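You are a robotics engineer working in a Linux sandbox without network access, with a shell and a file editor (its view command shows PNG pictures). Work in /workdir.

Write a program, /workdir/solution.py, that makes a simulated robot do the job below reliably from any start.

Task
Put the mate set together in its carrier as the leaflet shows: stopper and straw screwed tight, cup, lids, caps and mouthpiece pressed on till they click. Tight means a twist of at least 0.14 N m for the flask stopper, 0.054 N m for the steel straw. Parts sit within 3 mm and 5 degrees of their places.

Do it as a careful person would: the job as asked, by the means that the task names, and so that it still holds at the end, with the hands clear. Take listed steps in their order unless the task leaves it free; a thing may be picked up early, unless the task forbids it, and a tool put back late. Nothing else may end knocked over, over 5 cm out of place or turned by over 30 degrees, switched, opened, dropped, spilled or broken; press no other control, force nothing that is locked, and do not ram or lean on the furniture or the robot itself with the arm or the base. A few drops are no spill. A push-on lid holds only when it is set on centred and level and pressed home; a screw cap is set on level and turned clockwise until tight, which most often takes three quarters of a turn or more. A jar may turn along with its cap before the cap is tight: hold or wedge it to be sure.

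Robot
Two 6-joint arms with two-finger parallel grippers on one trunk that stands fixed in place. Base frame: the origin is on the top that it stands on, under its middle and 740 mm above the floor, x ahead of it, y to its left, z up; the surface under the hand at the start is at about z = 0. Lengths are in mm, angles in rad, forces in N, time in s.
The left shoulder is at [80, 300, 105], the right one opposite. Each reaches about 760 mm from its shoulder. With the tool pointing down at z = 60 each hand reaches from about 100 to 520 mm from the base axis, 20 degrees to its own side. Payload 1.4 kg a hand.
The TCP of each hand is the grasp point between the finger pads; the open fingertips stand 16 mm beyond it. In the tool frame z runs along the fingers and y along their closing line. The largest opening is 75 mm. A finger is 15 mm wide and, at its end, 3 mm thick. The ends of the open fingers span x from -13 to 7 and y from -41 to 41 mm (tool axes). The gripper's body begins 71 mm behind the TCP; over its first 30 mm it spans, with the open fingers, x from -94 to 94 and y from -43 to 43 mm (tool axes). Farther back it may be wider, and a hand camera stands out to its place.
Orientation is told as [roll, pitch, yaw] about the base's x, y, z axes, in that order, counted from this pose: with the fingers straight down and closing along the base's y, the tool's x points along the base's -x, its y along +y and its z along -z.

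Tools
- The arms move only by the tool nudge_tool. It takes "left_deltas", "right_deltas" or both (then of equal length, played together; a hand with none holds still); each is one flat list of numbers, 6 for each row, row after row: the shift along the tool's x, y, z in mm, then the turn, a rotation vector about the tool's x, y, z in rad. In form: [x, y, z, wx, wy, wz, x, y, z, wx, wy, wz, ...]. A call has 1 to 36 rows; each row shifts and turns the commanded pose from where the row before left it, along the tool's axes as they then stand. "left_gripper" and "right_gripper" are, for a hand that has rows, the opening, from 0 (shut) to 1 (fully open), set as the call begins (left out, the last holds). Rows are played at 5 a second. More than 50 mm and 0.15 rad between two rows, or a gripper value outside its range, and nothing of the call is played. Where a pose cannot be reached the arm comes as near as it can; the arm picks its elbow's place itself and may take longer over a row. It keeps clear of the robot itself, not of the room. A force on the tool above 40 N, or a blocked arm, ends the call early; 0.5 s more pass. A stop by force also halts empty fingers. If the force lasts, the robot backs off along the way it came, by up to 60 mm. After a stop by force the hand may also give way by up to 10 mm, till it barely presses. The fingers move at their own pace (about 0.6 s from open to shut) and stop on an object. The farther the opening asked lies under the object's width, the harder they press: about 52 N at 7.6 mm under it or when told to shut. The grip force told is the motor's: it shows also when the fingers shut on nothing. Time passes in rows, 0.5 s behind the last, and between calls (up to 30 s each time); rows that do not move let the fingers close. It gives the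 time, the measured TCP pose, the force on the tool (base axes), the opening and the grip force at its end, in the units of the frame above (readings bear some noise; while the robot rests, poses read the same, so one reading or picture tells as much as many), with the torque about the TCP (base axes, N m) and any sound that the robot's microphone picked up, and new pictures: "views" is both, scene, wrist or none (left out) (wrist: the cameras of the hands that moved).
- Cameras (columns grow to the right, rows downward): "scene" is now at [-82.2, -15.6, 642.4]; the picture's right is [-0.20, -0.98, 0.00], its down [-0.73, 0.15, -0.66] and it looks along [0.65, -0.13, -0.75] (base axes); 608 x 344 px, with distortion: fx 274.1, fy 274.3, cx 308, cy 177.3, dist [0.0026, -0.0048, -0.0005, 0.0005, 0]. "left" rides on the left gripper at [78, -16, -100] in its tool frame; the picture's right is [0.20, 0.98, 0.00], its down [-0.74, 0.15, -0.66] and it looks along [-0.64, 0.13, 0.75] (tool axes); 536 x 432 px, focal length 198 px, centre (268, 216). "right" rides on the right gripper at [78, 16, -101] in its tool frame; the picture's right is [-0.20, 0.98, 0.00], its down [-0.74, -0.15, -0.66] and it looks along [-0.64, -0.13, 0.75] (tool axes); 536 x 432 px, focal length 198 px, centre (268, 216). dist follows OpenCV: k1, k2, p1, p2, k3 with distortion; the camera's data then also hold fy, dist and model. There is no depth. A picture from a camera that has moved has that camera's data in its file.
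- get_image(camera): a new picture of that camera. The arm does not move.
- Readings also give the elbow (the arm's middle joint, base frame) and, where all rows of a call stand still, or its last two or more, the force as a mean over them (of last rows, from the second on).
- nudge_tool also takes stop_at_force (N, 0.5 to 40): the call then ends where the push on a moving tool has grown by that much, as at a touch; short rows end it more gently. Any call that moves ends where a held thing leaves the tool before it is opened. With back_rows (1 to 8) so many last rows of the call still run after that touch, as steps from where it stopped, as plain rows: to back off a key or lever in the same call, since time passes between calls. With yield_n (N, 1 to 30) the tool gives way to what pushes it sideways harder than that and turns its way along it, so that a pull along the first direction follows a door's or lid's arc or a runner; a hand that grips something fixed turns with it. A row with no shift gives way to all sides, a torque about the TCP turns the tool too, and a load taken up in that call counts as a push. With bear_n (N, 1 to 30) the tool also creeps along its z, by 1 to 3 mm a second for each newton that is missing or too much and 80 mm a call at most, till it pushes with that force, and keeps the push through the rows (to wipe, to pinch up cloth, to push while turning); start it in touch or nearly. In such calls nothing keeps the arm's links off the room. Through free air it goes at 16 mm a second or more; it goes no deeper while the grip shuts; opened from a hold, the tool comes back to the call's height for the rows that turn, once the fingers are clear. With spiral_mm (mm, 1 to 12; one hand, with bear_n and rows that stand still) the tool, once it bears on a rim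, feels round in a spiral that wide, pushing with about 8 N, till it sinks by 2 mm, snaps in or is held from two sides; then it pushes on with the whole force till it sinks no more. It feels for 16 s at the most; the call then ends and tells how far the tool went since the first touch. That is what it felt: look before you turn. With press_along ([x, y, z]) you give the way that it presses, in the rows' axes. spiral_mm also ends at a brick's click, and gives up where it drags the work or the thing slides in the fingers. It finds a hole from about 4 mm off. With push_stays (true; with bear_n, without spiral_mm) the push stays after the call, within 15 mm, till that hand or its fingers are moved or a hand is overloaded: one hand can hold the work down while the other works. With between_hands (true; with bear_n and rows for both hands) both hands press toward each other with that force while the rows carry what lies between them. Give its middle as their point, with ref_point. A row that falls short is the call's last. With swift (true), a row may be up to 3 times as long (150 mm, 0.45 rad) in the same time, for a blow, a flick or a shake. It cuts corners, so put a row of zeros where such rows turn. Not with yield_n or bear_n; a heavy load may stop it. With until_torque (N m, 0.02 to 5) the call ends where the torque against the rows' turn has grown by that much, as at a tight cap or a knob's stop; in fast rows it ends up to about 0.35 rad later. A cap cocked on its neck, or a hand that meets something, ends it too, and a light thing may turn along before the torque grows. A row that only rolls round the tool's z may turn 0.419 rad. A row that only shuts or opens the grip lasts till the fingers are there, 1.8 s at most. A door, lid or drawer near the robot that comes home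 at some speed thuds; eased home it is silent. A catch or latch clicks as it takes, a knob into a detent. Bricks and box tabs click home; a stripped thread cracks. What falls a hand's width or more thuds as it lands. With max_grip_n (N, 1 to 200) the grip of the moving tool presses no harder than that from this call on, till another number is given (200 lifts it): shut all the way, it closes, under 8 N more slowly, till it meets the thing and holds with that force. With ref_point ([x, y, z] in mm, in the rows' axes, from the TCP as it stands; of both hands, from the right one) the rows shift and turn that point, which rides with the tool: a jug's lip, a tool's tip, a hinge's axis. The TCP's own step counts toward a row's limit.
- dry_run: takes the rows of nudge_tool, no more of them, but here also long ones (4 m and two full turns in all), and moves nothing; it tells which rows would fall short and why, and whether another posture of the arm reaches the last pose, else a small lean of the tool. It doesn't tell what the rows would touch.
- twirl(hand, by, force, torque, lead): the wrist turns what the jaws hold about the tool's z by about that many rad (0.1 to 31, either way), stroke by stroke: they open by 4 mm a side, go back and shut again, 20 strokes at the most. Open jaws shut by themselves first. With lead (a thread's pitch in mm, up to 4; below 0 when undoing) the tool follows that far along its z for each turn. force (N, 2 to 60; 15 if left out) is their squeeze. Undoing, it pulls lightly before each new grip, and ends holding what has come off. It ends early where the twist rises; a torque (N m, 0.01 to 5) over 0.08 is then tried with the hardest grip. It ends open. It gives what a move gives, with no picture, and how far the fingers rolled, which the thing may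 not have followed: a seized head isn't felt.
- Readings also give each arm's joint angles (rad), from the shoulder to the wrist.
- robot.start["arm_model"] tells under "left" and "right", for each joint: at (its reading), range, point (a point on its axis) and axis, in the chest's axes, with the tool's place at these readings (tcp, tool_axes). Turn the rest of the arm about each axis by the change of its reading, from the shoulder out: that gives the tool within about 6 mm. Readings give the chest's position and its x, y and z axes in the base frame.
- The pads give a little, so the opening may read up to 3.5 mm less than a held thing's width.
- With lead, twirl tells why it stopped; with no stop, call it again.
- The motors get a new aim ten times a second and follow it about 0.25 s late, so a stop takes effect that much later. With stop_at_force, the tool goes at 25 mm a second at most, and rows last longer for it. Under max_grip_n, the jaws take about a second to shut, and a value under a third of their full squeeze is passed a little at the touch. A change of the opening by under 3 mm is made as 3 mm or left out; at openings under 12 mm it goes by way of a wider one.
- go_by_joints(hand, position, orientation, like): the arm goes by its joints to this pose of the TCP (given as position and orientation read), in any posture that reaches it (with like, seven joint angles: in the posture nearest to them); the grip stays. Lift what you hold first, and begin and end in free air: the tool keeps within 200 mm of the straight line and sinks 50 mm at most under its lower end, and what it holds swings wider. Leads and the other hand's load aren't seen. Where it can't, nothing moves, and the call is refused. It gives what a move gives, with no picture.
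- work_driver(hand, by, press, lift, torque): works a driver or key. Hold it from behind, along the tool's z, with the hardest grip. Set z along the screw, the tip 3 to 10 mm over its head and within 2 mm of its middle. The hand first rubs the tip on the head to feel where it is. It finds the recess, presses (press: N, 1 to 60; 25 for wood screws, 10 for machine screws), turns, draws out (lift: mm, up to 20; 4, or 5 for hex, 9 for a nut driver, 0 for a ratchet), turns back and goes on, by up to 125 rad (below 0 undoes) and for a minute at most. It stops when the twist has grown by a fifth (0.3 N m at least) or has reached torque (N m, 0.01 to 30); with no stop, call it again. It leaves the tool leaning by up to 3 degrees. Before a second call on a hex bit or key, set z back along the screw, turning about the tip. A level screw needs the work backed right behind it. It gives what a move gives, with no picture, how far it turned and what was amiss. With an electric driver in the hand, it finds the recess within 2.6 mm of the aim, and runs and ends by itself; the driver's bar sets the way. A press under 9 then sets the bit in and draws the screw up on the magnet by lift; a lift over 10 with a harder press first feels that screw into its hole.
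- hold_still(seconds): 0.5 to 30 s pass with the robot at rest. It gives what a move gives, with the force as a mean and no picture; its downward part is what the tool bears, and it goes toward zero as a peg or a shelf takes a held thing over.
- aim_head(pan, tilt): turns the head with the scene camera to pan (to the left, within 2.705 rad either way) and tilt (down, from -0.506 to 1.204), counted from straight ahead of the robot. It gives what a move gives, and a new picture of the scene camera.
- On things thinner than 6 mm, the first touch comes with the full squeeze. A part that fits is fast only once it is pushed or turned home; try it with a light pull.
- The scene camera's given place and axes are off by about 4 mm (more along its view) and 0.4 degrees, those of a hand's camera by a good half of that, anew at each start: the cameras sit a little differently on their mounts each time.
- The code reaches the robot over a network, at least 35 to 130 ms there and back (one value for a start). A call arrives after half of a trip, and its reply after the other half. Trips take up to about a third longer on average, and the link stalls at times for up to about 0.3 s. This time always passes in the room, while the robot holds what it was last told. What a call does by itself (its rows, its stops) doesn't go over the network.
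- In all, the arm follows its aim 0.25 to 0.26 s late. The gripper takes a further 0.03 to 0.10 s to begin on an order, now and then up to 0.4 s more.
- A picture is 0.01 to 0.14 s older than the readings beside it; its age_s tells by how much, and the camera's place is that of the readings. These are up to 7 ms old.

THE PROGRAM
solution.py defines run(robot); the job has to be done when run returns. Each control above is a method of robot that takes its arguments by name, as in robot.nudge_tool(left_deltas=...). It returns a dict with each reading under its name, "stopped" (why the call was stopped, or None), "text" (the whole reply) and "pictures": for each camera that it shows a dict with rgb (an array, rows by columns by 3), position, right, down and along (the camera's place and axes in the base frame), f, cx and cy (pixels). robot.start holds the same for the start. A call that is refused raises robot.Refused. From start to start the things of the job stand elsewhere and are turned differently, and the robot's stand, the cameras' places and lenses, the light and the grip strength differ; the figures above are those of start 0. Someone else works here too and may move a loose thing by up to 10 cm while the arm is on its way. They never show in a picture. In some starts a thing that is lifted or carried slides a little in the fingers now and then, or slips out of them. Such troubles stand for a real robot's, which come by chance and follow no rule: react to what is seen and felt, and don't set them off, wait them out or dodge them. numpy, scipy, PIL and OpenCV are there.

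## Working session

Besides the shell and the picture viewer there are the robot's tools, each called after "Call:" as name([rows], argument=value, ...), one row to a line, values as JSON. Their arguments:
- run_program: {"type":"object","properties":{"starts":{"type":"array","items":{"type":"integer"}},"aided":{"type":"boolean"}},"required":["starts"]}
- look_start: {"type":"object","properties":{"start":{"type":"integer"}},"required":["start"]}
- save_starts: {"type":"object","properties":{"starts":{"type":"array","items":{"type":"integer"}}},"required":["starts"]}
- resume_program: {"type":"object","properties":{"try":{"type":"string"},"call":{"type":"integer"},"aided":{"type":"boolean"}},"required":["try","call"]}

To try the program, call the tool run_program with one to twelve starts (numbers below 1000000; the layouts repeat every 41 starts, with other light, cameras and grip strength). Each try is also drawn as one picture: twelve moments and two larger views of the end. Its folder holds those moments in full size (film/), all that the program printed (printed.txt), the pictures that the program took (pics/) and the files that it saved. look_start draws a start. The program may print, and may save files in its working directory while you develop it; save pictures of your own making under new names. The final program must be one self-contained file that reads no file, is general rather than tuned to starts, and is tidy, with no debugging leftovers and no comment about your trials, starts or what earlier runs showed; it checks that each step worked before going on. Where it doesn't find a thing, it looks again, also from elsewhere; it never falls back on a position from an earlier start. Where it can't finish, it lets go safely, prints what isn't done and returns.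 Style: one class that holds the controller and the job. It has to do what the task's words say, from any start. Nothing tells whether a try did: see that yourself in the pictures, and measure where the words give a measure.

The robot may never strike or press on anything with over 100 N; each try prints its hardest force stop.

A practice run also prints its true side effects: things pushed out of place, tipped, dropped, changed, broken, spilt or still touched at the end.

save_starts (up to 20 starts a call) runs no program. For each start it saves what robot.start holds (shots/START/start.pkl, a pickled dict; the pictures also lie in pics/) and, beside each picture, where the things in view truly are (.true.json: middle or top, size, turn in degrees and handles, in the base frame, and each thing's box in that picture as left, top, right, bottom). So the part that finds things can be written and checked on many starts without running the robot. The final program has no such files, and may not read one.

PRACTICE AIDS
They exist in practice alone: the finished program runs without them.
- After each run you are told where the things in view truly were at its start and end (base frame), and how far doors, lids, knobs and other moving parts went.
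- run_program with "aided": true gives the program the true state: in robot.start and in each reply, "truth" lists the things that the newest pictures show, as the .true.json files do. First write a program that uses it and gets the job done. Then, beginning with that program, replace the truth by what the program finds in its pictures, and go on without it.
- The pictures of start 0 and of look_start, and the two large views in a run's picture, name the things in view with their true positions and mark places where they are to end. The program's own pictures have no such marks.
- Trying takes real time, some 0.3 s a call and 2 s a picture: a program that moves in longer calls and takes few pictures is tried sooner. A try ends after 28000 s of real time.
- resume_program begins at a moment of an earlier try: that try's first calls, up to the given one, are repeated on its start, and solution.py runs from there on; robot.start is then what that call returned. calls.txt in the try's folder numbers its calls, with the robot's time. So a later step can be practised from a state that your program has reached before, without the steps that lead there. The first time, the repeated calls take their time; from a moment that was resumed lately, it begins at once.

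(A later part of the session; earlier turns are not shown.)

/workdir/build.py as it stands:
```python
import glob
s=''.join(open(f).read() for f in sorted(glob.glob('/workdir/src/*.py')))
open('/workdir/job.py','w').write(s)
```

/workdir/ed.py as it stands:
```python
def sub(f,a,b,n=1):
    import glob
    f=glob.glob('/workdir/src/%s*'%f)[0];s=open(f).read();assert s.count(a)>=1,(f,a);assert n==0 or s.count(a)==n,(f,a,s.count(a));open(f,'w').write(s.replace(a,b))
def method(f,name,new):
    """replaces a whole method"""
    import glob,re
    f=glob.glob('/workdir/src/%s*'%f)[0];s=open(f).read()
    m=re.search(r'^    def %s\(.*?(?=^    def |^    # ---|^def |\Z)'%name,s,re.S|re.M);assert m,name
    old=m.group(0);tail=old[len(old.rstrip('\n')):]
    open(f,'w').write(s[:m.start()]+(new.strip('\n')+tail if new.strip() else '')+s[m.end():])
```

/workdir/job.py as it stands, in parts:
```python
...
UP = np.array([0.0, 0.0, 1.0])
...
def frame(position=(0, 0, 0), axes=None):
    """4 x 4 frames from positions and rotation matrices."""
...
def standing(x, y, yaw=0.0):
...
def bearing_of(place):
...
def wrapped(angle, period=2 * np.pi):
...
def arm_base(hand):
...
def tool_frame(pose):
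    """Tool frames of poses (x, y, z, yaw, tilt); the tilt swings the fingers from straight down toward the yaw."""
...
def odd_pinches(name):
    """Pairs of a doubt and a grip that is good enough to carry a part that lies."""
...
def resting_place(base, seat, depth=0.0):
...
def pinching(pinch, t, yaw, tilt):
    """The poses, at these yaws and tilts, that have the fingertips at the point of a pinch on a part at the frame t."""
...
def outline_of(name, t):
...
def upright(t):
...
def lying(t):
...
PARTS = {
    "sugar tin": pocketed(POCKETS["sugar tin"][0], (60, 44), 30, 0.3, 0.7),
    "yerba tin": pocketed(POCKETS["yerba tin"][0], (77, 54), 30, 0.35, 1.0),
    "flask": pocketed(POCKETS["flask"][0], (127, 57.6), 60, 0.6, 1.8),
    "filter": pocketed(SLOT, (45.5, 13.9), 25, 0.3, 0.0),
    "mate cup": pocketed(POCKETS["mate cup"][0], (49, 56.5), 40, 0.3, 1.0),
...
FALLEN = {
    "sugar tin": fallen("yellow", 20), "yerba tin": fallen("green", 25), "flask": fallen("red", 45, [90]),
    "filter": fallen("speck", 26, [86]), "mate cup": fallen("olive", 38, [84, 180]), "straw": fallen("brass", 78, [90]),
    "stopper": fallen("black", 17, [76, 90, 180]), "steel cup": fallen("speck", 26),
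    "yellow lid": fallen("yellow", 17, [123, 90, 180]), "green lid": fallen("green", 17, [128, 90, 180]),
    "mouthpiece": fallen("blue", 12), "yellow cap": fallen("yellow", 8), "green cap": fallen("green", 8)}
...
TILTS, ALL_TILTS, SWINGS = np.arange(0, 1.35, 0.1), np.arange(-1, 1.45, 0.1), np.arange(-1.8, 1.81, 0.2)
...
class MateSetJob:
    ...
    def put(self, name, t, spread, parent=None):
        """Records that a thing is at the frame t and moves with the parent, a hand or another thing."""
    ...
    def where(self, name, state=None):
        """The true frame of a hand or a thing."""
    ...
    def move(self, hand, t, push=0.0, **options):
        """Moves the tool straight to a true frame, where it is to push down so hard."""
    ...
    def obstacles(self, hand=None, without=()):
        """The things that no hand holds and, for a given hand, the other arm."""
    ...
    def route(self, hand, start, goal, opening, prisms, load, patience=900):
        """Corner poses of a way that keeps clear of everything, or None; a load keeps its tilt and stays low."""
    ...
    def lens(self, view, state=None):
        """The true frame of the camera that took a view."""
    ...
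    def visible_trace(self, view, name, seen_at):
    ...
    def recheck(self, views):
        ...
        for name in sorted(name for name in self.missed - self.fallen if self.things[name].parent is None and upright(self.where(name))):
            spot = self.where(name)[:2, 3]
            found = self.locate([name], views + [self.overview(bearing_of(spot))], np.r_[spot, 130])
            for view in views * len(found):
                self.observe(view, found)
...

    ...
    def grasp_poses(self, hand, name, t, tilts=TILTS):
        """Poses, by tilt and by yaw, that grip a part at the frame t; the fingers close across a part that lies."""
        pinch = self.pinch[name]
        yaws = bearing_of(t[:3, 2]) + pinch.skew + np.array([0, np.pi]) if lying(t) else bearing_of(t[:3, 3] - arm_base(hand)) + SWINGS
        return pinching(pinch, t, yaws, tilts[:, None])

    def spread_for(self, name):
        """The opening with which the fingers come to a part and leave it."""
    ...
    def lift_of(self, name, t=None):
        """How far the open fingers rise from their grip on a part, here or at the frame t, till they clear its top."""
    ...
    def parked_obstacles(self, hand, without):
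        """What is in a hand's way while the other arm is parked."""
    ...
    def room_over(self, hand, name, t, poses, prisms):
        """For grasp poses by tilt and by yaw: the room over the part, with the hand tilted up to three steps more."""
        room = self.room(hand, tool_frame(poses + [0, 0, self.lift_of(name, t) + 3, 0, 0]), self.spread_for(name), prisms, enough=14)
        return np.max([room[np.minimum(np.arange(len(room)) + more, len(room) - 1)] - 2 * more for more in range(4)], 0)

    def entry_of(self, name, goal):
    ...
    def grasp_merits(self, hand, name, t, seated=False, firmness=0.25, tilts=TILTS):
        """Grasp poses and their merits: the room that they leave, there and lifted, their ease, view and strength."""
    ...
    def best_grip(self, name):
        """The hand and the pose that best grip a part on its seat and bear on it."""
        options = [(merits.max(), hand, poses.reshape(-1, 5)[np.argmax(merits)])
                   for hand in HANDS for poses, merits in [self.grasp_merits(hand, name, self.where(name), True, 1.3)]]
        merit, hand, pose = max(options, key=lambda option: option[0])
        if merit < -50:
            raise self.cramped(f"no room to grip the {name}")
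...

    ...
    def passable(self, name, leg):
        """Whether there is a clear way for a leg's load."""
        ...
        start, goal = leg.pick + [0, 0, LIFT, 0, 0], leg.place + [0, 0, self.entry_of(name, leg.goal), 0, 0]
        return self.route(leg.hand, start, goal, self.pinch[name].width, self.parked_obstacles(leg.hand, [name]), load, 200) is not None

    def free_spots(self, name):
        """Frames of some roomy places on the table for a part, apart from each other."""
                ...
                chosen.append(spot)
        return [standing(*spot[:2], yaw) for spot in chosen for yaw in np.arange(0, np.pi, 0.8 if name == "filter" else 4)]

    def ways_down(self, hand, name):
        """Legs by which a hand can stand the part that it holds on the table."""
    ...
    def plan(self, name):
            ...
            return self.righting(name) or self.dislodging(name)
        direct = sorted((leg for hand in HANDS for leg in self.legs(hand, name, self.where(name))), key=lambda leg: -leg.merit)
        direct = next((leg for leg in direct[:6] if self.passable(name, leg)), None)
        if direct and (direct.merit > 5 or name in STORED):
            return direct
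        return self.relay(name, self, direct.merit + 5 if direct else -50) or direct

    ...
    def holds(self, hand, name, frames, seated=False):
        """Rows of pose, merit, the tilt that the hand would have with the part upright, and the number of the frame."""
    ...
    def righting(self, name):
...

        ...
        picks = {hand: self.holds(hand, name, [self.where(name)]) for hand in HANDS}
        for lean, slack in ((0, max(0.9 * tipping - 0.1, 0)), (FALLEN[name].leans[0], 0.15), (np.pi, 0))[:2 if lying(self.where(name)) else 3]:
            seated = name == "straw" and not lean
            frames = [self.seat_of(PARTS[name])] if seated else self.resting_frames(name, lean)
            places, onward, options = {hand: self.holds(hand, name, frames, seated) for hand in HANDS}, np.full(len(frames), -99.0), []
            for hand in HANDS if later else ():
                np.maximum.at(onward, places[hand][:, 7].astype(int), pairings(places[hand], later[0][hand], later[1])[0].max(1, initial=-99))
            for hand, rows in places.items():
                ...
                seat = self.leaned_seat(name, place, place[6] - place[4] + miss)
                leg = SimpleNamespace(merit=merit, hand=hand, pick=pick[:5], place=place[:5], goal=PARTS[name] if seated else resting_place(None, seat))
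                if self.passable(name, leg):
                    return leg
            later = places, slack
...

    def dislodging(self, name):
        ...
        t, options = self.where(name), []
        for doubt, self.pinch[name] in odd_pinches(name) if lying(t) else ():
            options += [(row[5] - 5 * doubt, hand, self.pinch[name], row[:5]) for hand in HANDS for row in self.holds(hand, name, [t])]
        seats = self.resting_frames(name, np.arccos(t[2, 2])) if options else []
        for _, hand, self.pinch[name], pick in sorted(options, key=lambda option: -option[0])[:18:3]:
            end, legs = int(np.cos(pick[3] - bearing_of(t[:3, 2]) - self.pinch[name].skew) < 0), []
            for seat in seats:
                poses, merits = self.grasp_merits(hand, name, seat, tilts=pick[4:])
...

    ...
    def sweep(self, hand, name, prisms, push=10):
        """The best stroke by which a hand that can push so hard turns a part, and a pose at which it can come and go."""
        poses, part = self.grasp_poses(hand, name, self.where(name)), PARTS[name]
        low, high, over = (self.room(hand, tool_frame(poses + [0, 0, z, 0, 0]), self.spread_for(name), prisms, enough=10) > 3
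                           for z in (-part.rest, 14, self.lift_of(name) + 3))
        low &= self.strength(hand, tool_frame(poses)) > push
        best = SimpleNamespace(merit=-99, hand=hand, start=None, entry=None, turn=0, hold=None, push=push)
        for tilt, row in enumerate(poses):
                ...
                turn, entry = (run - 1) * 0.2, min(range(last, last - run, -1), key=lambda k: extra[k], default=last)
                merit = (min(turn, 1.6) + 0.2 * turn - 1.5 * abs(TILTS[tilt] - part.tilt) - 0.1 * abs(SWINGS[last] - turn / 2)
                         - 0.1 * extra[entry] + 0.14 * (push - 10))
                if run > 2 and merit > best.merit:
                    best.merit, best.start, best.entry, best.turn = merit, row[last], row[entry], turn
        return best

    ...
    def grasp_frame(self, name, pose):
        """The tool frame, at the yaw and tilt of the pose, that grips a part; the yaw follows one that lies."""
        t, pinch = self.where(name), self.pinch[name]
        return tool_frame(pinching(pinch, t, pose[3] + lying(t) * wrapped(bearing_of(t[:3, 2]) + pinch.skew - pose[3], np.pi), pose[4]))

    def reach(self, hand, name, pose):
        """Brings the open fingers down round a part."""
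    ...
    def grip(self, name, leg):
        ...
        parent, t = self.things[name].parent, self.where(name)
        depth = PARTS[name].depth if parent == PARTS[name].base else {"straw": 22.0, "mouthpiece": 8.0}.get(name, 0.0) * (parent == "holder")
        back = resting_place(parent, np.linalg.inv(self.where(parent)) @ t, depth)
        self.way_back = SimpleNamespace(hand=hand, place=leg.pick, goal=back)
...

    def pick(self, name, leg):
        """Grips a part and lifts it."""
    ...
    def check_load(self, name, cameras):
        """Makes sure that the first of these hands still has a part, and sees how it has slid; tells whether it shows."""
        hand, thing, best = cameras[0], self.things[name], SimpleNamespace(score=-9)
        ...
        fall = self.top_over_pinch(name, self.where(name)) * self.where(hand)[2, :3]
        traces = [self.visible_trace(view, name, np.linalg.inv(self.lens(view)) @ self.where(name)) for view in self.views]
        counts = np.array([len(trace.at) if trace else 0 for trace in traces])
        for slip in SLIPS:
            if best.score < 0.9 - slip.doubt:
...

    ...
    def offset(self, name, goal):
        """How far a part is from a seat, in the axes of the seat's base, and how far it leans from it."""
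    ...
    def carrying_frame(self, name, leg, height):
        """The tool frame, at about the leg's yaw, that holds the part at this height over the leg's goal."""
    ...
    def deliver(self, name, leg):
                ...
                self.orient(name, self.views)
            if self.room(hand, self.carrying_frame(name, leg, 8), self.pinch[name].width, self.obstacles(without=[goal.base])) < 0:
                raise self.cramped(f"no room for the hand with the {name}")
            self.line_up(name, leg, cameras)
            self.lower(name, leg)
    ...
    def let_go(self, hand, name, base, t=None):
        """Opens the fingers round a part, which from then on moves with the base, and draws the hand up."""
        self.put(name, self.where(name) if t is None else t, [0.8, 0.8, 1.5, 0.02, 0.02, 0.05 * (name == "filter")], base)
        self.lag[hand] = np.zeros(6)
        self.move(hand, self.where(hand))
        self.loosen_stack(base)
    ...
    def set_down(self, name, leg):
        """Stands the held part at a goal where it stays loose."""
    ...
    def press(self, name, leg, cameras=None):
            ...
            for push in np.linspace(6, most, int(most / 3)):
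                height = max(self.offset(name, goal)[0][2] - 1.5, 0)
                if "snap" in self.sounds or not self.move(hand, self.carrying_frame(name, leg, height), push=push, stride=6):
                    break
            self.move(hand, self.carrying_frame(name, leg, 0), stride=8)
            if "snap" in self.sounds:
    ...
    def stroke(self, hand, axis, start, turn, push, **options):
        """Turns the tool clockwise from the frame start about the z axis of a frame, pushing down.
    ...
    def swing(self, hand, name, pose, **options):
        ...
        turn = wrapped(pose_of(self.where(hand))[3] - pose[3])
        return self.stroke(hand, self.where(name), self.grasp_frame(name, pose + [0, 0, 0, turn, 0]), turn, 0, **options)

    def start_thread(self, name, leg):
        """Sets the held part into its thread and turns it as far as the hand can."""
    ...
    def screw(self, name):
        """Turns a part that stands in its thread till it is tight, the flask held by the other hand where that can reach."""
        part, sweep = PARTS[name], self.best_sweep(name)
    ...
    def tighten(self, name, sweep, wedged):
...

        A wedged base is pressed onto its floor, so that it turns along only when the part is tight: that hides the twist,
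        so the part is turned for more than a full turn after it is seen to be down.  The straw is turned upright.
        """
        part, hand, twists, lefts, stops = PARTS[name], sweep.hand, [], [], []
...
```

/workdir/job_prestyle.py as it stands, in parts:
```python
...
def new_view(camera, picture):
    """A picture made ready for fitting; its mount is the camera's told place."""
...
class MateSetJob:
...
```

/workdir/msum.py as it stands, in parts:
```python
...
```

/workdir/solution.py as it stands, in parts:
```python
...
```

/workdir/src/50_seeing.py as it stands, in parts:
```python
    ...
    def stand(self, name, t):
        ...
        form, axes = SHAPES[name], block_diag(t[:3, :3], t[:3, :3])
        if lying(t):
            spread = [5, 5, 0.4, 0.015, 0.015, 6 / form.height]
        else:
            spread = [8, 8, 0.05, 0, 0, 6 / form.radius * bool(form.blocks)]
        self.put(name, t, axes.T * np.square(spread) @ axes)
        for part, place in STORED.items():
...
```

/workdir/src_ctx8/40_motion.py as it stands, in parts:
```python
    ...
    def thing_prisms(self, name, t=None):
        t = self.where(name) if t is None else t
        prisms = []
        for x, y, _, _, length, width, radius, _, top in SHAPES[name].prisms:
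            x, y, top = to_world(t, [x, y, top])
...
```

```bash
cd /workdir; cat src/80_job.py
```

```text
    # ------------------------------------------------------------------------------------------------------- the job

    def sits(self, name, play=0.0):
        """Whether a part is seen to be on its base, at its seat or up to the play above it."""
        if self.lost(name) or self.things[name].parent != PARTS[name].base:
            return False
        place, lean = self.offset(name, PARTS[name])
        return np.linalg.norm(place - np.clip(place[2], 0, play) * UP) < 2.8 and lean < 4 * DEG

    def take(self, name, planner):
        """Picks up a part for the leg that the planner gives."""
        if name == "filter" and upright(self.where(name)):
            self.orient(name, self.look_around(name, to_world(self.where(name), 22 * UP), 4))
        leg = planner(name)
        if not leg:
            (self.fallen if name in self.strayed else self.strayed).add(name)
            raise self.cramped(f"no way to bring the {name} to its place")
        self.pick(name, leg)
        return leg

    def stage(self, name):
        """Moves a part aside early if the parts before it, once in the carrier, would bar the way to it."""
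        if name in self.fallen:
            self.find(name)
        later = self.foreseen(name)
        leg = upright(self.where(name)) and later.plan(name)
        least = leg.merit + 5 if leg else -50
        if least < 10 and upright(self.where(name)) and self.relay(name, later, least):
            self.find(name)
            self.set_down(name, self.take(name, lambda name: self.relay(name, self.foreseen(name), least - 3)))

    def assemble(self, name):
        """Brings a part to its seat, makes it fast and checks that it sits there."""
        part = PARTS[name]
        for _ in range(6):
            self.find(name)
            if name in self.fastened or self.sits(name, part.rest * (part.fit == "push")):
                break
            leg = self.take(name, self.plan)
            {"loose": self.set_down, "push": self.press,
             "screw": self.start_thread}[part.fit if leg.goal is part else "loose"](name, leg)
            if leg.goal is part:
                break
        if part.fit == "screw" and name in self.fastened:
            self.screw(name)
        if part.fit == "push" and name not in self.fastened and self.sits(name, part.rest):
            self.press_anew(name)
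        if not self.sits(name) or (part.fit != "loose" and name not in self.fastened):
            raise RuntimeError(f"the {name} does not sit in its place")
        self.left.remove(name)
        self.caution = CAUTION

    def attempt(self, action, *arguments):
        """Tells whether an action went through, and notes why if it did not."""
        try:
            action(*arguments)
            return True
        except (RuntimeError, LookupError, ValueError, self.robot.Refused) as setback:
            self.reason = setback
            return False

    def unload(self, hand):
        """Puts the part that a hand holds back where it came from, or else somewhere on the table."""
        name = self.held(hand)
        for leg in [self.way_back] * 2 + self.ways_down(hand, name)[:3]:
            if not self.grips(hand, name) or self.attempt(self.set_down, name, leg):
                break
            self.move(hand, frame(30 * UP) @ self.where(hand), stride=10)
        if self.held(hand):
            if self.grips(hand, name):
                self.move(hand, frame(-outline_of(name, self.where(name))[:, 2].min() * UP) @ self.where(hand),
                          stride=8, stop_at_force=8)
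            goals = [goal for goal in (PARTS[name], self.way_back.goal)
                     if goal.base and np.linalg.norm(self.offset(name, goal)[0][:2]) < 8]
            if goals:
                self.put(name, self.seat_of(goals[0], goals[0].rest), [1, 1, 3, 0.03, 0.03, 0], goals[0].base)
            else:
                self.stand(name, standing(*self.where(name)[:2, 3]))
            self.fallen.add(name)

    def recover(self):
        """Empties the hands safely and takes them up."""
        for hand in sorted(HANDS, key=lambda hand: self.held(hand) is not None):
            if self.held(hand):
                self.unload(hand)
            if self.reading[hand + "_gripper_force"] > 3:
                self.set_fingers(hand, min(self.opening[hand] + 16, WIDEST))
            self.rise(hand, np.clip(270 - self.where(hand)[2, 3], 5, 70))

    def persist(self, action, *arguments):
        """Tries an action up to three times, with the hands emptied after each setback; tells whether it went through."""
        for _ in range(3):
            if self.attempt(action, *arguments):
                return True
            self.attempt(self.recover)
        return False

    def run(self):
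        """Does the steps in their order; a part that fails is tried again after the others of its step."""
        self.persist(self.survey)
        for name in [name for step in STEPS[1:] for name in step if name in self.things]:
            self.persist(self.stage, name)
        for step in STEPS:
            for name in step * 3:
                if name in self.left:
                    self.persist(self.assemble, name)
            if set(step) & set(self.left) - self.fastened:
                break
        if "mouthpiece" not in self.left and not self.persist(self.straighten):
            self.left.append("filter")
        report = f"Not done: {', '.join(self.left)} ({self.reason})." if self.left else "The mate set is put together."
        for hand in HANDS:
            self.attempt(self.park, hand)
        print(report)


def run(robot):
    MateSetJob(robot).run()
```

```bash
cd /workdir; cat > st4.py <<'EOF'
from ed import *
sub('55','''        yaws = bearing_of(t[:3, 2]) + pinch.skew + np.array([0, np.pi]) if lying(t) else bearing_of(t[:3, 3] - arm_base(hand)) + SWINGS
''','''        if lying(t):
            yaws = bearing_of(t[:3, 2]) + pinch.skew + np.array([0, np.pi])
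        else:
            yaws = bearing_of(t[:3, 3] - arm_base(hand)) + SWINGS
''')
sub('55','''        room = self.room(hand, tool_frame(poses + [0, 0, self.lift_of(name, t) + 3, 0, 0]),
                         self.spread_for(name), prisms, enough=14)
''','''        over = tool_frame(poses + [0, 0, self.lift_of(name, t) + 3, 0, 0])
        room = self.room(hand, over, self.spread_for(name), prisms, enough=14)
''')
sub('55','''        options = [(merits.max(), hand, poses.reshape(-1, 5)[np.argmax(merits)])
                   for hand in HANDS for poses, merits in [self.grasp_merits(hand, name, self.where(name), True, 1.3)]]
        merit, hand, pose = max(options, key=lambda option: option[0])
''','''        options = []
        for hand in HANDS:
            poses, merits = self.grasp_merits(hand, name, self.where(name), seated=True, firmness=1.3)
            options.append((merits.max(), hand, poses.reshape(-1, 5)[np.argmax(merits)]))
        merit, hand, pose = best_of(options)
''')
sub('55','''        return self.route(leg.hand, start, goal, self.pinch[name].width, self.parked_obstacles(leg.hand, [name]),
                          load, 200) is not None
''','''        prisms = self.parked_obstacles(leg.hand, [name])
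        return self.route(leg.hand, start, goal, self.pinch[name].width, prisms, load, 200) is not None
''')
sub('55','''        return [standing(*spot[:2], yaw) for spot in chosen
                for yaw in np.arange(0, np.pi, 0.8 if name == "filter" else 4)]
''','''        yaws = np.arange(0, np.pi, 0.8) if name == "filter" else [0]
        return [standing(*spot[:2], yaw) for spot in chosen for yaw in yaws]
''')
sub('55','''        direct = sorted((leg for hand in HANDS for leg in self.legs(hand, name, self.where(name))),
                        key=lambda leg: -leg.merit)
        direct = next((leg for leg in direct[:6] if self.passable(name, leg)), None)
''','''        legs = [leg for hand in HANDS for leg in self.legs(hand, name, self.where(name))]
        direct = next((leg for leg in sorted(legs, key=lambda leg: -leg.merit)[:6] if self.passable(name, leg)), None)
''')
sub('55','''        for lean, slack in ((0, max(0.9 * tipping - 0.1, 0)), (FALLEN[name].leans[0], 0.15),
                            (np.pi, 0))[:2 if lying(self.where(name)) else 3]:
''','''        postures = [(0, max(0.9 * tipping - 0.1, 0)), (FALLEN[name].leans[0], 0.15), (np.pi, 0)]
        for lean, slack in postures[:2] if lying(self.where(name)) else postures:
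''')
sub('55','''            places, onward, options = {hand: self.holds(hand, name, frames, seated)
                                       for hand in HANDS}, np.full(len(frames), -99.0), []
''','''            places = {hand: self.holds(hand, name, frames, seated) for hand in HANDS}
            onward, options = np.full(len(frames), -99.0), []
''')
sub('55','''                leg = SimpleNamespace(merit=merit, hand=hand, pick=pick[:5], place=place[:5], goal=PARTS[name]
                                      if seated else resting_place(None, seat))
''','''                goal = PARTS[name] if seated else resting_place(None, seat)
                leg = SimpleNamespace(merit=merit, hand=hand, pick=pick[:5], place=place[:5], goal=goal)
''')
sub('55','''        for doubt, self.pinch[name] in odd_pinches(name) if lying(t) else ():
            options += [(row[5] - 5 * doubt, hand, self.pinch[name], row[:5]) for hand in HANDS
                        for row in self.holds(hand, name, [t])]
''','''        for doubt, pinch in odd_pinches(name) if lying(t) else ():
            self.pinch[name] = pinch
            for hand in HANDS:
                options += [(row[5] - 5 * doubt, hand, pinch, row[:5]) for row in self.holds(hand, name, [t])]
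''')
sub('55','''        for _, hand, self.pinch[name], pick in sorted(options, key=lambda option: -option[0])[:18:3]:
            end, legs = int(np.cos(pick[3] - bearing_of(t[:3, 2]) - self.pinch[name].skew) < 0), []
''','''        for _, hand, pinch, pick in sorted(options, key=lambda option: -option[0])[:18:3]:
            self.pinch[name] = pinch
            end, legs = int(np.cos(pick[3] - bearing_of(t[:3, 2]) - pinch.skew) < 0), []
''')
sub('55','''        """The best stroke by which a hand that can push so hard turns a part, and a pose at which it can come and go."""
        poses, part = self.grasp_poses(hand, name, self.where(name)), PARTS[name]
        low, high, over = (self.room(hand, tool_frame(poses + [0, 0, z, 0, 0]), self.spread_for(name),
                                     prisms, enough=10) > 3
                           for z in (-part.rest, 14, self.lift_of(name) + 3))
''','''        """The best stroke by which a hand that can push so hard turns a part, and a pose at which to come and go."""
        poses, part, opening = self.grasp_poses(hand, name, self.where(name)), PARTS[name], self.spread_for(name)
        low, high, over = (self.room(hand, tool_frame(poses + [0, 0, z, 0, 0]), opening, prisms, enough=10) > 3
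                           for z in (-part.rest, 14, self.lift_of(name) + 3))
''')
sub('55','''                merit = (min(turn, 1.6) + 0.2 * turn - 1.5 * abs(TILTS[tilt] - part.tilt)
                         - 0.1 * abs(SWINGS[last] - turn / 2)
                         - 0.1 * extra[entry] + 0.14 * (push - 10))
''','''                merit = (min(turn, 1.6) + 0.2 * turn - 1.5 * abs(TILTS[tilt] - part.tilt)
                         - 0.1 * abs(SWINGS[last] - turn / 2) - 0.1 * extra[entry] + 0.14 * (push - 10))
''')
sub('60','''        return tool_frame(pinching(pinch, t, pose[3]
                                   + lying(t) * wrapped(bearing_of(t[:3, 2]) + pinch.skew - pose[3], np.pi), pose[4]))
''','''        turn = wrapped(bearing_of(t[:3, 2]) + pinch.skew - pose[3], np.pi) if lying(t) else 0
        return tool_frame(pinching(pinch, t, pose[3] + turn, pose[4]))
''')
sub('60','''        depth = PARTS[name].depth if parent == PARTS[name].base else {"straw": 22.0, "mouthpiece": 8.0}.get(name, 0.0) * (parent == "holder")
''','''        depth = {PARTS[name].base: PARTS[name].depth, "holder": STORED_DEPTHS.get(name, 0.0)}.get(parent, 0.0)
''')
sub('20','''ALIKE = ''','''STORED_DEPTHS = {"straw": 22.0, "mouthpiece": 8.0}
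ALIKE = ''')
sub('60','''        """Makes sure that the first of these hands still has a part, and sees how it has slid; tells whether it shows."""''',
'''        """Makes sure that the first of these hands still has a part and sees how it slid; tells whether it shows."""''')
sub('60','''        traces = [self.visible_trace(view, name, np.linalg.inv(self.lens(view)) @ self.where(name))
                  for view in self.views]
''','''        t = self.where(name)
        traces = [self.visible_trace(view, name, np.linalg.inv(self.lens(view)) @ t) for view in self.views]
''')
sub('60','''            if self.room(hand, self.carrying_frame(name, leg, 8), self.pinch[name].width,
                         self.obstacles(without=[goal.base])) < 0:
''','''            prisms = self.obstacles(without=[goal.base])
            if self.room(hand, self.carrying_frame(name, leg, 8), self.pinch[name].width, prisms) < 0:
''')
sub('60','''        self.put(name, self.where(name) if t is None
                 else t, [0.8, 0.8, 1.5, 0.02, 0.02, 0.05 * (name == "filter")], base)
''','''        t = self.where(name) if t is None else t
        self.put(name, t, [0.8, 0.8, 1.5, 0.02, 0.02, 0.05 * (name == "filter")], base)
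''')
sub('60','''                height = max(self.offset(name, goal)[0][2] - 1.5, 0)
                if "snap" in self.sounds or not self.move(hand, self.carrying_frame(name, leg, height),
                                                          push=push, stride=6):
''','''                aim = self.carrying_frame(name, leg, max(self.offset(name, goal)[0][2] - 1.5, 0))
                if "snap" in self.sounds or not self.move(hand, aim, push=push, stride=6):
''')
sub('60','''        return self.stroke(hand, self.where(name), self.grasp_frame(name, pose + [0, 0, 0, turn, 0]),
                           turn, 0, **options)
''','''        start = self.grasp_frame(name, pose + [0, 0, 0, turn, 0])
        return self.stroke(hand, self.where(name), start, turn, 0, **options)
''')
sub('60','''        """Turns a part that stands in its thread till it is tight, the flask held by the other hand where that can reach."""''',
'''        """Turns a part that stands in its thread till it is tight; the other hand holds the flask if it can reach."""''')
sub('60','''        A wedged base is pressed onto its floor, so that it turns along only when the part is tight: that hides the twist,
        so the part is turned for more than a full turn after it is seen to be down.  The straw is turned upright.
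''','''        A wedged base is pressed onto its floor, so that it turns along only when the part is tight: that hides the
        twist, so the part is turned for more than a full turn after it is seen to be down.  The straw is kept upright.
''')
sub('80','''            {"loose": self.set_down, "push": self.press,
             "screw": self.start_thread}[part.fit if leg.goal is part else "loose"](name, leg)
            if leg.goal is part:
                break
''','''            if leg.goal is part:
                {"loose": self.set_down, "push": self.press, "screw": self.start_thread}[part.fit](name, leg)
                break
            self.set_down(name, leg)
''')
sub('80','''                self.move(hand, frame(-outline_of(name, self.where(name))[:, 2].min() * UP) @ self.where(hand),
                          stride=8, stop_at_force=8)
''','''                height = outline_of(name, self.where(name))[:, 2].min()
                self.move(hand, frame(-height * UP) @ self.where(hand), stride=8, stop_at_force=8)
''')
sub('80','''        """Tries an action up to three times, with the hands emptied after each setback; tells whether it went through."""''',
'''        """Tries an action up to three times, emptying the hands after each setback; tells whether it went through."""''')
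EOF
python st4.py; python build.py; awk 'length>120{print FILENAME": "$0}' job.py; wc -l job.py; python -m pyflakes job.py 2>&1 | head; cat mock.py | head -60
```

```text
2391 job.py
python3.13: No module named pyflakes
"""kinematic mock: mock.py smoke | mock.py START.. [drop=NAME:LEAN]  (perception stubbed)"""
from lay import *
import traceback
class Fake:
    class Refused(Exception): pass
    def __init__(s,start):
        s.start=pickle.load(open(f'/workdir/shots/{start}/start.pkl','rb'));s.r=dict(s.start,stopped=None,text='');s.n=0;s.J=None;s.force={};s.rows=0
        s.t={h:frame(s.r[h+'_position'],Rotation.from_euler('xyz',s.r[h+'_orientation']).as_matrix()@FINGERS_DOWN) for h in HANDS}
    def nudge_tool(s,**k):
        s.n+=1;r=s.r=dict(s.r,heard='snap',stopped=None)
        for h in HANDS:
            for row in np.reshape(k.get(h+'_deltas',[]),(-1,6)):
                s.rows+=1;assert np.linalg.norm(row[:3])<=50 and np.linalg.norm(row[3:])<=.15;s.t[h]=s.t[h]@displaced(row)
            r[h+'_position']=s.t[h][:3,3];r[h+'_orientation']=Rotation.from_matrix(s.t[h][:3,:3]@FINGERS_DOWN).as_euler('xyz')
            if h+'_gripper' in k:
                o=k[h+'_gripper']*75;r[h+'_gripper_force']=30*(o==0)
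                if o==0:
                    p=to_world(s.J.where(h),PINCH*UP);n=min((n for n in PARTS if n in s.J.things),key=lambda n:np.linalg.norm(to_world(s.J.where(n),s.J.pinch[n].point)-p));o=s.J.pinch[n].width-1
                r[h+'_opening']=o
        if 'until_torque' in k: r['stopped']='torque'
        return r
    def aim_head(s,**k): s.n+=1;return s.r
    hold_still=aim_head
    def go_by_joints(s,**k): s.n+=1;s.r=dict(s.r,stopped=None);return s.r
class Blind(MateSetJob):
    drop={}
    def survey(s):
        for n,t in s.T.items():
            if n not in STORED: s.put(n,t,[1]*6)
        for n in STORED: s.put(n,s.T['holder']@STORED[n],[1]*6,'holder')
        for n in PARTS:
            if n not in s.things: s.put(n,s.free_spots(n)[-1],[1]*6)
        for h in HANDS: s.rise(h,130);s.park(h)
    def look(s,*h,views=None): return {n:1 for n in s.things}
    def check_load(s,n,c): return True
    def recheck(s,v): return False
    def orient(s,*a): pass
    def look_around(s,*a): return []
    def watch(s,*a): return False
    def lower(s,name,leg): s.move(leg.hand,s.carrying_frame(name,leg,leg.goal.rest))
    def find(s,n):
        s.pinch[n]=PARTS[n].pinch
        if n in s.drop:
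            lean=s.drop.pop(n)*DEG;F=[t for t in s.resting_frames(n,lean)];s.stand(n,frame([40,30,0])@F[s.rng.integers(len(F))])
        if n in s.fallen:
            t=s.where(n);l=np.arccos(t[2,2].clip(-1,1));L=np.r_[0,FALLEN[n].leans];s.stand(n,standing(*to_world(t,FALLEN[n].middle*UP)[:2],bearing_of(t[:3,2]))@leaning(n,L[np.argmin(abs(L-l))]))
    def pick(s,n,leg): s.o.append('%s%s%.0f/%.0f%s'%(n[0]+n.split()[-1][:2]+':',leg.hand[0].upper(),leg.pick[4]*10,leg.merit,'' if leg.goal.base else '>'));super().pick(n,leg)
    def tighten(s,n,sweep,wedged):
        s.o.append('(%s%.1f%s)'%(sweep.hand[0],sweep.turn,'W%d'%sweep.push if wedged else 'h'*(sweep.hold is not None)));s.put(n,s.seat_of(PARTS[n]),[1]*6,PARTS[n].base);super().tighten(n,sweep,wedged)
    def attempt(s,f,*a):
        r=super().attempt(f,*a)
        if not r: s.o.append('[%s]'%(s.reason if isinstance(s.reason,RuntimeError) else ''.join(traceback.format_exception(s.reason))[-500:]))
        return r
if __name__=='__main__':
    if sys.argv[1]=='smoke':
        import os,dv;os.makedirs('/tmp/smoke',exist_ok=True);R=Fake(0);os.chdir('/tmp/smoke');os.system('rm -f *');J=R.J=dv.Dev(R);J.robot.truth={}
        J.tour=lambda h:[];J.look_around=lambda *a:[J.overview(0)];J.search=lambda *a:MateSetJob.search(J,*a) if a[0]=='flask' else 0
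        J.survey();J.fallen.add('flask');J.attempt(J.find,'flask');print(open('log.txt').read()[-700:])
    else:
        for st in [int(a) for a in sys.argv[1:] if a.isdigit()]:
```

```bash
cd /workdir; head -5 lay.py; cat exp_full.py; nproc; python mock.py smoke | cut -c1-120 | tail -2; cp job.py /tmp/job_new.py; (python mock.py 3 12 7 > /tmp/m_new.txt; python mock.py 5 drop=flask:90 drop="green cap":90 >> /tmp/m_new.txt); mkdir -p /tmp/old && cp lay.py mock.py dv.py /tmp/old/ 2>/dev/null; grep -n "workdir" lay.py dv.py | head
```

```text
from devjob import *
def all_truth(s):
    T={}
    for c in ('scene','left','right'): T.update(truth_frames(json.load(open(f'/workdir/shots/{s}/pics/000_{c}.true.json'))['things']))
    return T
import sys,os
os.environ['OMP_NUM_THREADS']='1'
sys.path.insert(0,'/workdir')
from dv import *
def run(robot): go(robot)
2
    12 identify flask 1 views [(67, 0, 0), (25, 90, 17), (-1, 90, -71)]  

lay.py:4:    for c in ('scene','left','right'): T.update(truth_frames(json.load(open(f'/workdir/shots/{s}/pics/000_{c}.true.json'))['things']))
```

```bash
cd /workdir; cat /tmp/m_new.txt | cut -c1-400; cp job_prestyle.py job.py; (python mock.py 3 12 7 > /tmp/m_old.txt; python mock.py 5 drop=flask:90 drop="green cap":90 >> /tmp/m_old.txt); cp /tmp/job_new.py job.py; sed -E 's/ [0-9.]+s / /' /tmp/m_old.txt > /tmp/a; sed -E 's/ [0-9.]+s / /' /tmp/m_new.txt > /tmp/b; diff /tmp/a /tmp/b | cut -c1-300; cat vz.py | head -40
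```

```text
3 The mate set is put together.
    sti:R5/13 yti:L2/11 ffl:L6/14 ffi:R3/13 mcu:L3/14 sst:R4/13 (r2.0) sst:R6/13 (l1.6h) yli:R4/13 gli:L2/10 scu:L6/8 mmo:R4/13 yca:R2/14 gca:R4/13 266 2618 calls 10s
12 The mate set is put together.
    yca:R2/14> sti:R3/13 yti:L7/12 ffl:R5/10 ffi:R3/13 mcu:R3/14 sst:R5/12 (r2.0) sst:L5/14> sst:R7/12 (l0.4W24) yli:L8/9 gli:L7/10 scu:L5/14> scu:R7/-3 mmo:R6/11 yca:R2/14 gca:R7/5 373 3637 calls 21s
7 The mate set is put together.
    sti:R3/14 yti:L3/14 ffl:L9/12 ffi:R3/13 mcu:R3/14 sst:R3/13 (r2.0) sst:L5/13 (l1.2h) yli:L2/14 gli:L1/13 scu:L6/7 mmo:R4/13 yca:R2/14 gca:R4/13 257 2368 calls 7s
5 The mate set is put together.
    yca:R4/13> sti:R3/14 yti:L7/13 ffl:L12/11 ffi:R3/13 mcu:R3/14 sst:R3/13 (r2.0) sst:R5/13 (r0.6h) yli:R1/13 gli:R6/12 scu:R6/7 mmo:R4/13 yca:R2/14 gca:R6/12 272 2504 calls 13s
4c4
<     yca:R2/14> sti:R3/13 yti:L7/12 ffl:R5/10 ffi:R3/13 mcu:R3/14 sst:R5/12 (r2.0) sst:L5/14> sst:R7/12 (l0.4W24) yli:L8/9 gli:L7/10 scu:L5/14> scu:R7/-3 mmo:R6/11 yca:R2/14 gca:R7/5 373 3637 calls 22s
---
>     yca:R2/14> sti:R3/13 yti:L7/12 ffl:R5/10 ffi:R3/13 mcu:R3/14 sst:R5/12 (r2.0) sst:L5/14> sst:R7/12 (l0.4W24) yli:L8/9 gli:L7/10 scu:L5/14> scu:R7/-3 mmo:R6/11 yca:R2/14 gca:R7/5 373 3637 calls 21s
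"""vz.py RUN a b name [cols] [half]: crops round a thing, with the state's outline before the fit, and the truth"""
import sys,glob
from dv import *
from mont import mont
class Rb: start=pickle.load(open('/workdir/shots/0/start.pkl','rb'));Refused=Exception
def state(f):
    d,raw,T=pickle.load(open(f,'rb'));J=MateSetJob(Rb);J.__dict__.update(d)
    p=dict(raw);p['rgb']=cv2.imdecode(raw['rgb'],1);cam=f[:-4].split('_')[-1];v=new_view(cam,p)
    if cam in HANDS: v.mount=J.mounts[cam]
    J.pin(v);J.T=T;v.rgb=p['rgb'];return J,v
def files(run,a,b):
    d=sorted(glob.glob('/workdir/runs/%s*'%run))[0]
    return [f for f in sorted(glob.glob(d+'/s[0-9]*.pkl')) if a<=int(f.split('/')[-1][1:5])<=b]
def ck(run,n):
    J=MateSetJob(Rb);d,_,J.T=pickle.load(open(sorted(glob.glob('/workdir/runs/%s*/ck_%d.pkl'%(run,n)))[0],'rb'));J.__dict__.update(d);J.robot=Rb;return J
if __name__=='__main__':
    name=sys.argv[4];cols=int(sys.argv[5]) if len(sys.argv)>5 else 5;h=int(sys.argv[6]) if len(sys.argv)>6 else 50;ims=[];L=[]
    for f in files(sys.argv[1],int(sys.argv[2]),int(sys.argv[3])):
        J,v=state(f)
        if name not in J.things: continue
        c=to_local(v.lens,to_world(J.where(name),[[0,0,SHAPES[name].height/2]]))
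        if not in_picture(v,c)[0]: continue
        c=pixels(v,c)[0];k=150/h;M=np.array([[k,0,150-k*c[0]],[0,k,150-k*c[1]]]);im=cv2.warpAffine(v.rgb,M,(300,300),flags=cv2.INTER_CUBIC)
        F=J.fit(v,name)
        if F:
            for p,a in zip(F.trace.at,F.agreeing): cv2.circle(im,tuple((M@[*p,1]).round().astype(int).tolist()),1,(0,255,0) if a>.5 else (255,0,0),-1)
        if v.camera in HANDS: im=im[::-1,::-1].copy()
        ims.append(im);L.append(f.split('/')[-1][2:-4]+(' %.2f'%F.support if F else '')+(' t%d'%J.T[name]['tilt'] if name in J.T else ''))
    mont(ims,'v/a.png',cols,1,L)
```

```bash
cd /workdir; cat > cmpv.py <<'EOF'
import sys,glob,pickle,importlib.util,numpy as np,cv2
def load(p,n):
    s=importlib.util.spec_from_file_location(n,p);m=importlib.util.module_from_spec(s);sys.modules[n]=m;s.loader.exec_module(m);return m
class Rb: start=pickle.load(open('/workdir/shots/0/start.pkl','rb'));Refused=Exception
A,B=load('job_prestyle.py','ja'),load('job.py','jb')
fs=sorted(glob.glob('runs/040*/s[0-9]*.pkl'));print(len(fs))
for f in fs[2::max(len(fs)//7,1)]:
    out=[]
    for M in (A,B):
        d,raw,T=pickle.load(open(f,'rb'));J=M.MateSetJob(Rb);J.__dict__.update(d);J.rng=np.random.default_rng(0)
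        p=dict(raw);p['rgb']=cv2.imdecode(raw['rgb'],1);cam=f[:-4].split('_')[-1];v=M.new_view(cam,p)
        if cam in M.HANDS: v.mount=J.mounts[cam]
        J.pin(v);J.observe(v);r=[J.mean.copy()]
        for n in ('carrier','steel cup','green cap'):
            r+=[np.r_[s,t.ravel()] for s,t in J.candidates(n,[v])]
        r+=[np.r_[s,t.ravel()] for s,t in J.fallen_candidates('green cap',[v],None,1)]
        out.append(np.concatenate(r))
    print(f.split('/')[-1],len(out[0]),len(out[1]),np.abs(out[0]-out[1]).max() if len(out[0])==len(out[1]) else 'DIFF')
EOF
python cmpv.py; (python mock.py $(seq 0 20) > o1.txt & python mock.py $(seq 21 40) > o2.txt; wait; python msum.py o1.txt o2.txt | cut -c1-200 | tail -8)
```

```text
163
s0007_scene.pkl 382 382 0.0
s0068_right.pkl 377 377 0.0
s0129_left.pkl 258 258 0.0
s0188_left.pkl 258 258 0.0
s0250_left.pkl 394 394 0.0
s0306_right.pkl 343 343 0.0
s0356_left.pkl 394 394 0.0
33 OK (l2.0) (l1.6h)  267 2610 calls 11s
34 OK yca:R8/3> (r2.0) (r1.0h)  280 2656 calls 18s
35 OK mcu:R7/12> (l2.0) (r1.6h)  276 2640 calls 12s
36 OK (l2.0) (r1.6h) {'[no way to bring the yerba tin to its place]'} 281 2874 calls 13s
37 OK (r2.0) (l0.8h) scu:L7/5 gca:L6/12>  278 2608 calls 12s
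38 OK (l2.0) (r1.6h)  269 2646 calls 10s
39 OK (l2.0) (r1.6h)  274 2768 calls 12s
40 OK (r2.0) (r1.6h) gli:L2/14> gca:L2/14>  296 2873 calls 17s
```

```bash
cd /workdir; python msum.py o1.txt o2.txt | grep -c " OK"; python msum.py o1.txt o2.txt | grep -v " OK" | head; cp -r src src_ctx16; cp job.py solution.py; df -h /workdir | tail -1; du -sh runs; cat dv.py | head -70
```

```text
41
/dev/vda        252G  6.1G   76G   8% /
4.5G	runs
"""dev harness: logging, checkpoints, truth comparison"""
import os,resource,traceback,builtins
from devjob import *
from replay import draw
def log(*a):
    with open('log.txt','a') as f: print(*a,file=f)
class Tap:
    def __init__(s,robot): s._r=robot;s.start=robot.start;s.Refused=robot.Refused;s.n=0;s.truth={};s.note(robot.start);s.wait=0
    def note(s,r):
        for t in r.get('truth',[]):
            if t['name'] in TRUE: s.truth[TRUE[t['name']]]=t
    def __getattr__(s,name):
        def f(**k):
            t0=time.time();r=getattr(s._r,name)(**k);s.wait+=time.time()-t0;s.n+=1;s.note(r);s.last=r
            with open('replies.txt','a') as f: print(s.n,name,{a:(b if not a.endswith('deltas') else len(b)//6) for a,b in k.items()},'|',' ; '.join('%s %s'%(a,b) for a,b in r.items() if a not in('text','pictures','truth') and not a.startswith(('chest','head','left joints','right joints'))),file=f)
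            if 'out of reach' in r['text']: log('   ',s.n,'out of reach:',re.search('.{0,80}out of reach.{0,160}',r['text']).group(0))
            x={a:b for a,b in r.items() if not a.startswith(('left_','right_','chest','head','left joints','right joints')) and a not in('t','text','pictures','truth','stops so far') and b}
            if x: log('   ',s.n,'!!',r['stopped'] or x)
            return r
        return f
SKIP=('tour','look_around','search','obstacles','survey','snap','robot','views','reading','t0','F','rng')
class Dev(MateSetJob):
    shots=0;quiet=False;push=0
    def __init__(s,robot):
        super().__init__(Tap(robot));s.t0=time.time()
    def save(s,tag):
        pickle.dump(({k:v for k,v in s.__dict__.items() if k not in SKIP},s.robot.n,s.robot.truth),open('ck_%d.pkl'%s.robot.n,'wb'));log('CK',tag,'call',s.robot.n,'%.0fs wait %.0f cpu %.0f t %.0f rss %d'%(time.time()-s.t0,s.robot.wait,time.process_time(),s.reading['t'],resource.getrusage(0).ru_maxrss/1000))
    def load(s,path):
        d,s.robot.n,T=pickle.load(open(path,'rb'));s.__dict__.update(d);s.robot.truth={**T,**s.robot.truth};s.take_reading(s.robot.start)
    def view_from(s,camera,picture):
        v=super().view_from(camera,picture);v.raw={k:(cv2.imencode('.png',x)[1] if k=='rgb' else x) for k,x in picture.items()};return v
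    def orient(s,name,views):
        y=heading(s.where(name))/DEG;r=super().orient(name,views);log('   ',s.robot.n,'orient %d views %.0f -> %.0f'%(len(views),y,heading(s.where(name))/DEG),s.yaws(name))
    def lower(s,name,leg):
        super().lower(name,leg);s.tell(name,'lowered '+s.force(leg.hand))
    def observe(s,view,names=None,without=None):
        if names and names[0] in PARTS and s.things[names[0]].parent in HANDS: return super().observe(view,names)
        pickle.dump(({k:v for k,v in s.__dict__.items() if k not in SKIP},view.raw,s.robot.truth),open('s%04d_%s.pkl'%(s.robot.n,view.camera),'wb'))
        F=super().observe(view,names,without);s.shots+=1;s.F=F
        im=np.ascontiguousarray(draw(view,[f for f in F.values()],1));cv2.imwrite('o%04d_%s.jpg'%(s.robot.n,view.camera),im[...,::-1],[1,90])
        with open('fits.txt','a') as f: print(s.robot.n,view.camera,' '.join('%s:%d/%.2f/%.1f'%(n,f.count,f.support,f.surprise)+'!'*int(not f.good) for n,f in F.items()),file=f)
        return F
    def settle(s,h,t,point=(0,0,0),within=0.6,tries=4):
        n=s.robot.n;m=super().settle(h,t,point,within,tries)
        log('   ',s.robot.n,'settle',s.robot.n-n,'calls miss %.2f'%m,'lag',(s.lag[h]*1e3).round(0))
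        return m
    def yaws(s,*names): return ' '.join('%s yaw %.0f z %.0f tilt %s xy %s'%(n,t['yaw'],t['foot_top_z'][0],t['tilt'],t['centre'][:2]) for n in names if n in s.robot.truth for t in [s.robot.truth[n]])
    def true_off(s,name):
        T=s.robot.truth;b=PARTS[name].base
        if name in T and b in T:
            tb=frame(T[b]['centre'][:2]+[T[b]['foot_top_z'][0]],spin(2,T[b]['yaw']*DEG))@PARTS[name].seat
            return 'true %s dz %.1f tilt %s'%((np.array(T[name]['centre'][:2])-tb[:2,3]).round(0),T[name]['foot_top_z'][0]-tb[2,3],T[name]['tilt'])
        return ''
    def tell(s,name,tag=''):
        p,l=s.offset(name,PARTS[name])
        log('   ',s.robot.n,name,tag,'off',p.round(1),'lean %.1f'%(l/DEG),s.true_off(name))
    def force(s,h): r=s.reading;return 'F%s T%s op %.1f g %.0f'%(np.array(r[h+'_ft_force']).round(0),np.array(r[h+'_wrist_torque']),r[h+'_opening'],r[h+'_gripper_force'])
    def errors(s):
        T=s.robot.truth
        return ' '.join('%s:%.0f'%(n,np.linalg.norm(to_world(s.where(n),[0,0,SHAPES[n].height/2*(n in PARTS)])[:2]-T[n]['centre'][:2])) if n in s.things else n+':NONE' for n in T if n not in s.things or np.linalg.norm(to_world(s.where(n),[0,0,SHAPES[n].height/2*(n in PARTS)])[:2]-T[n]['centre'][:2])>6)
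    def search(s,name,views):
        log(s.robot.n,'SEARCH',name,s.yaws(name));super().search(name,views);log('   ',s.robot.n,'found',name,s.errors())
    def candidates(s,name,views,around=None,count=3):
        c=super().candidates(name,views,around,count);T=s.robot.truth.get(name)
        with open('cands.txt','a') as f: print(s.robot.n,name,len(views),around is not None,' '.join('%.2f/%.0f'%(x,np.linalg.norm(t[:2,3]-T['centre'][:2]) if T else -1) for x,t in c),file=f)
        return c
    def identify(s,name,views,around):
        s.ev=[];super().identify(name,views,around);log('   ',s.robot.n,'identify',name,len(views),'views',sorted(s.ev,reverse=True)[:3],'lost' if s.lost(name) else '',s.yaws(name))
    def evidence(s,name,views,t):
        e=super().evidence(name,views,t);s.ev.append((round(e),round(np.arccos(t[2,2].clip(-1,1))/DEG),round(bearing_of(t[:3,2])/DEG)));return e
```

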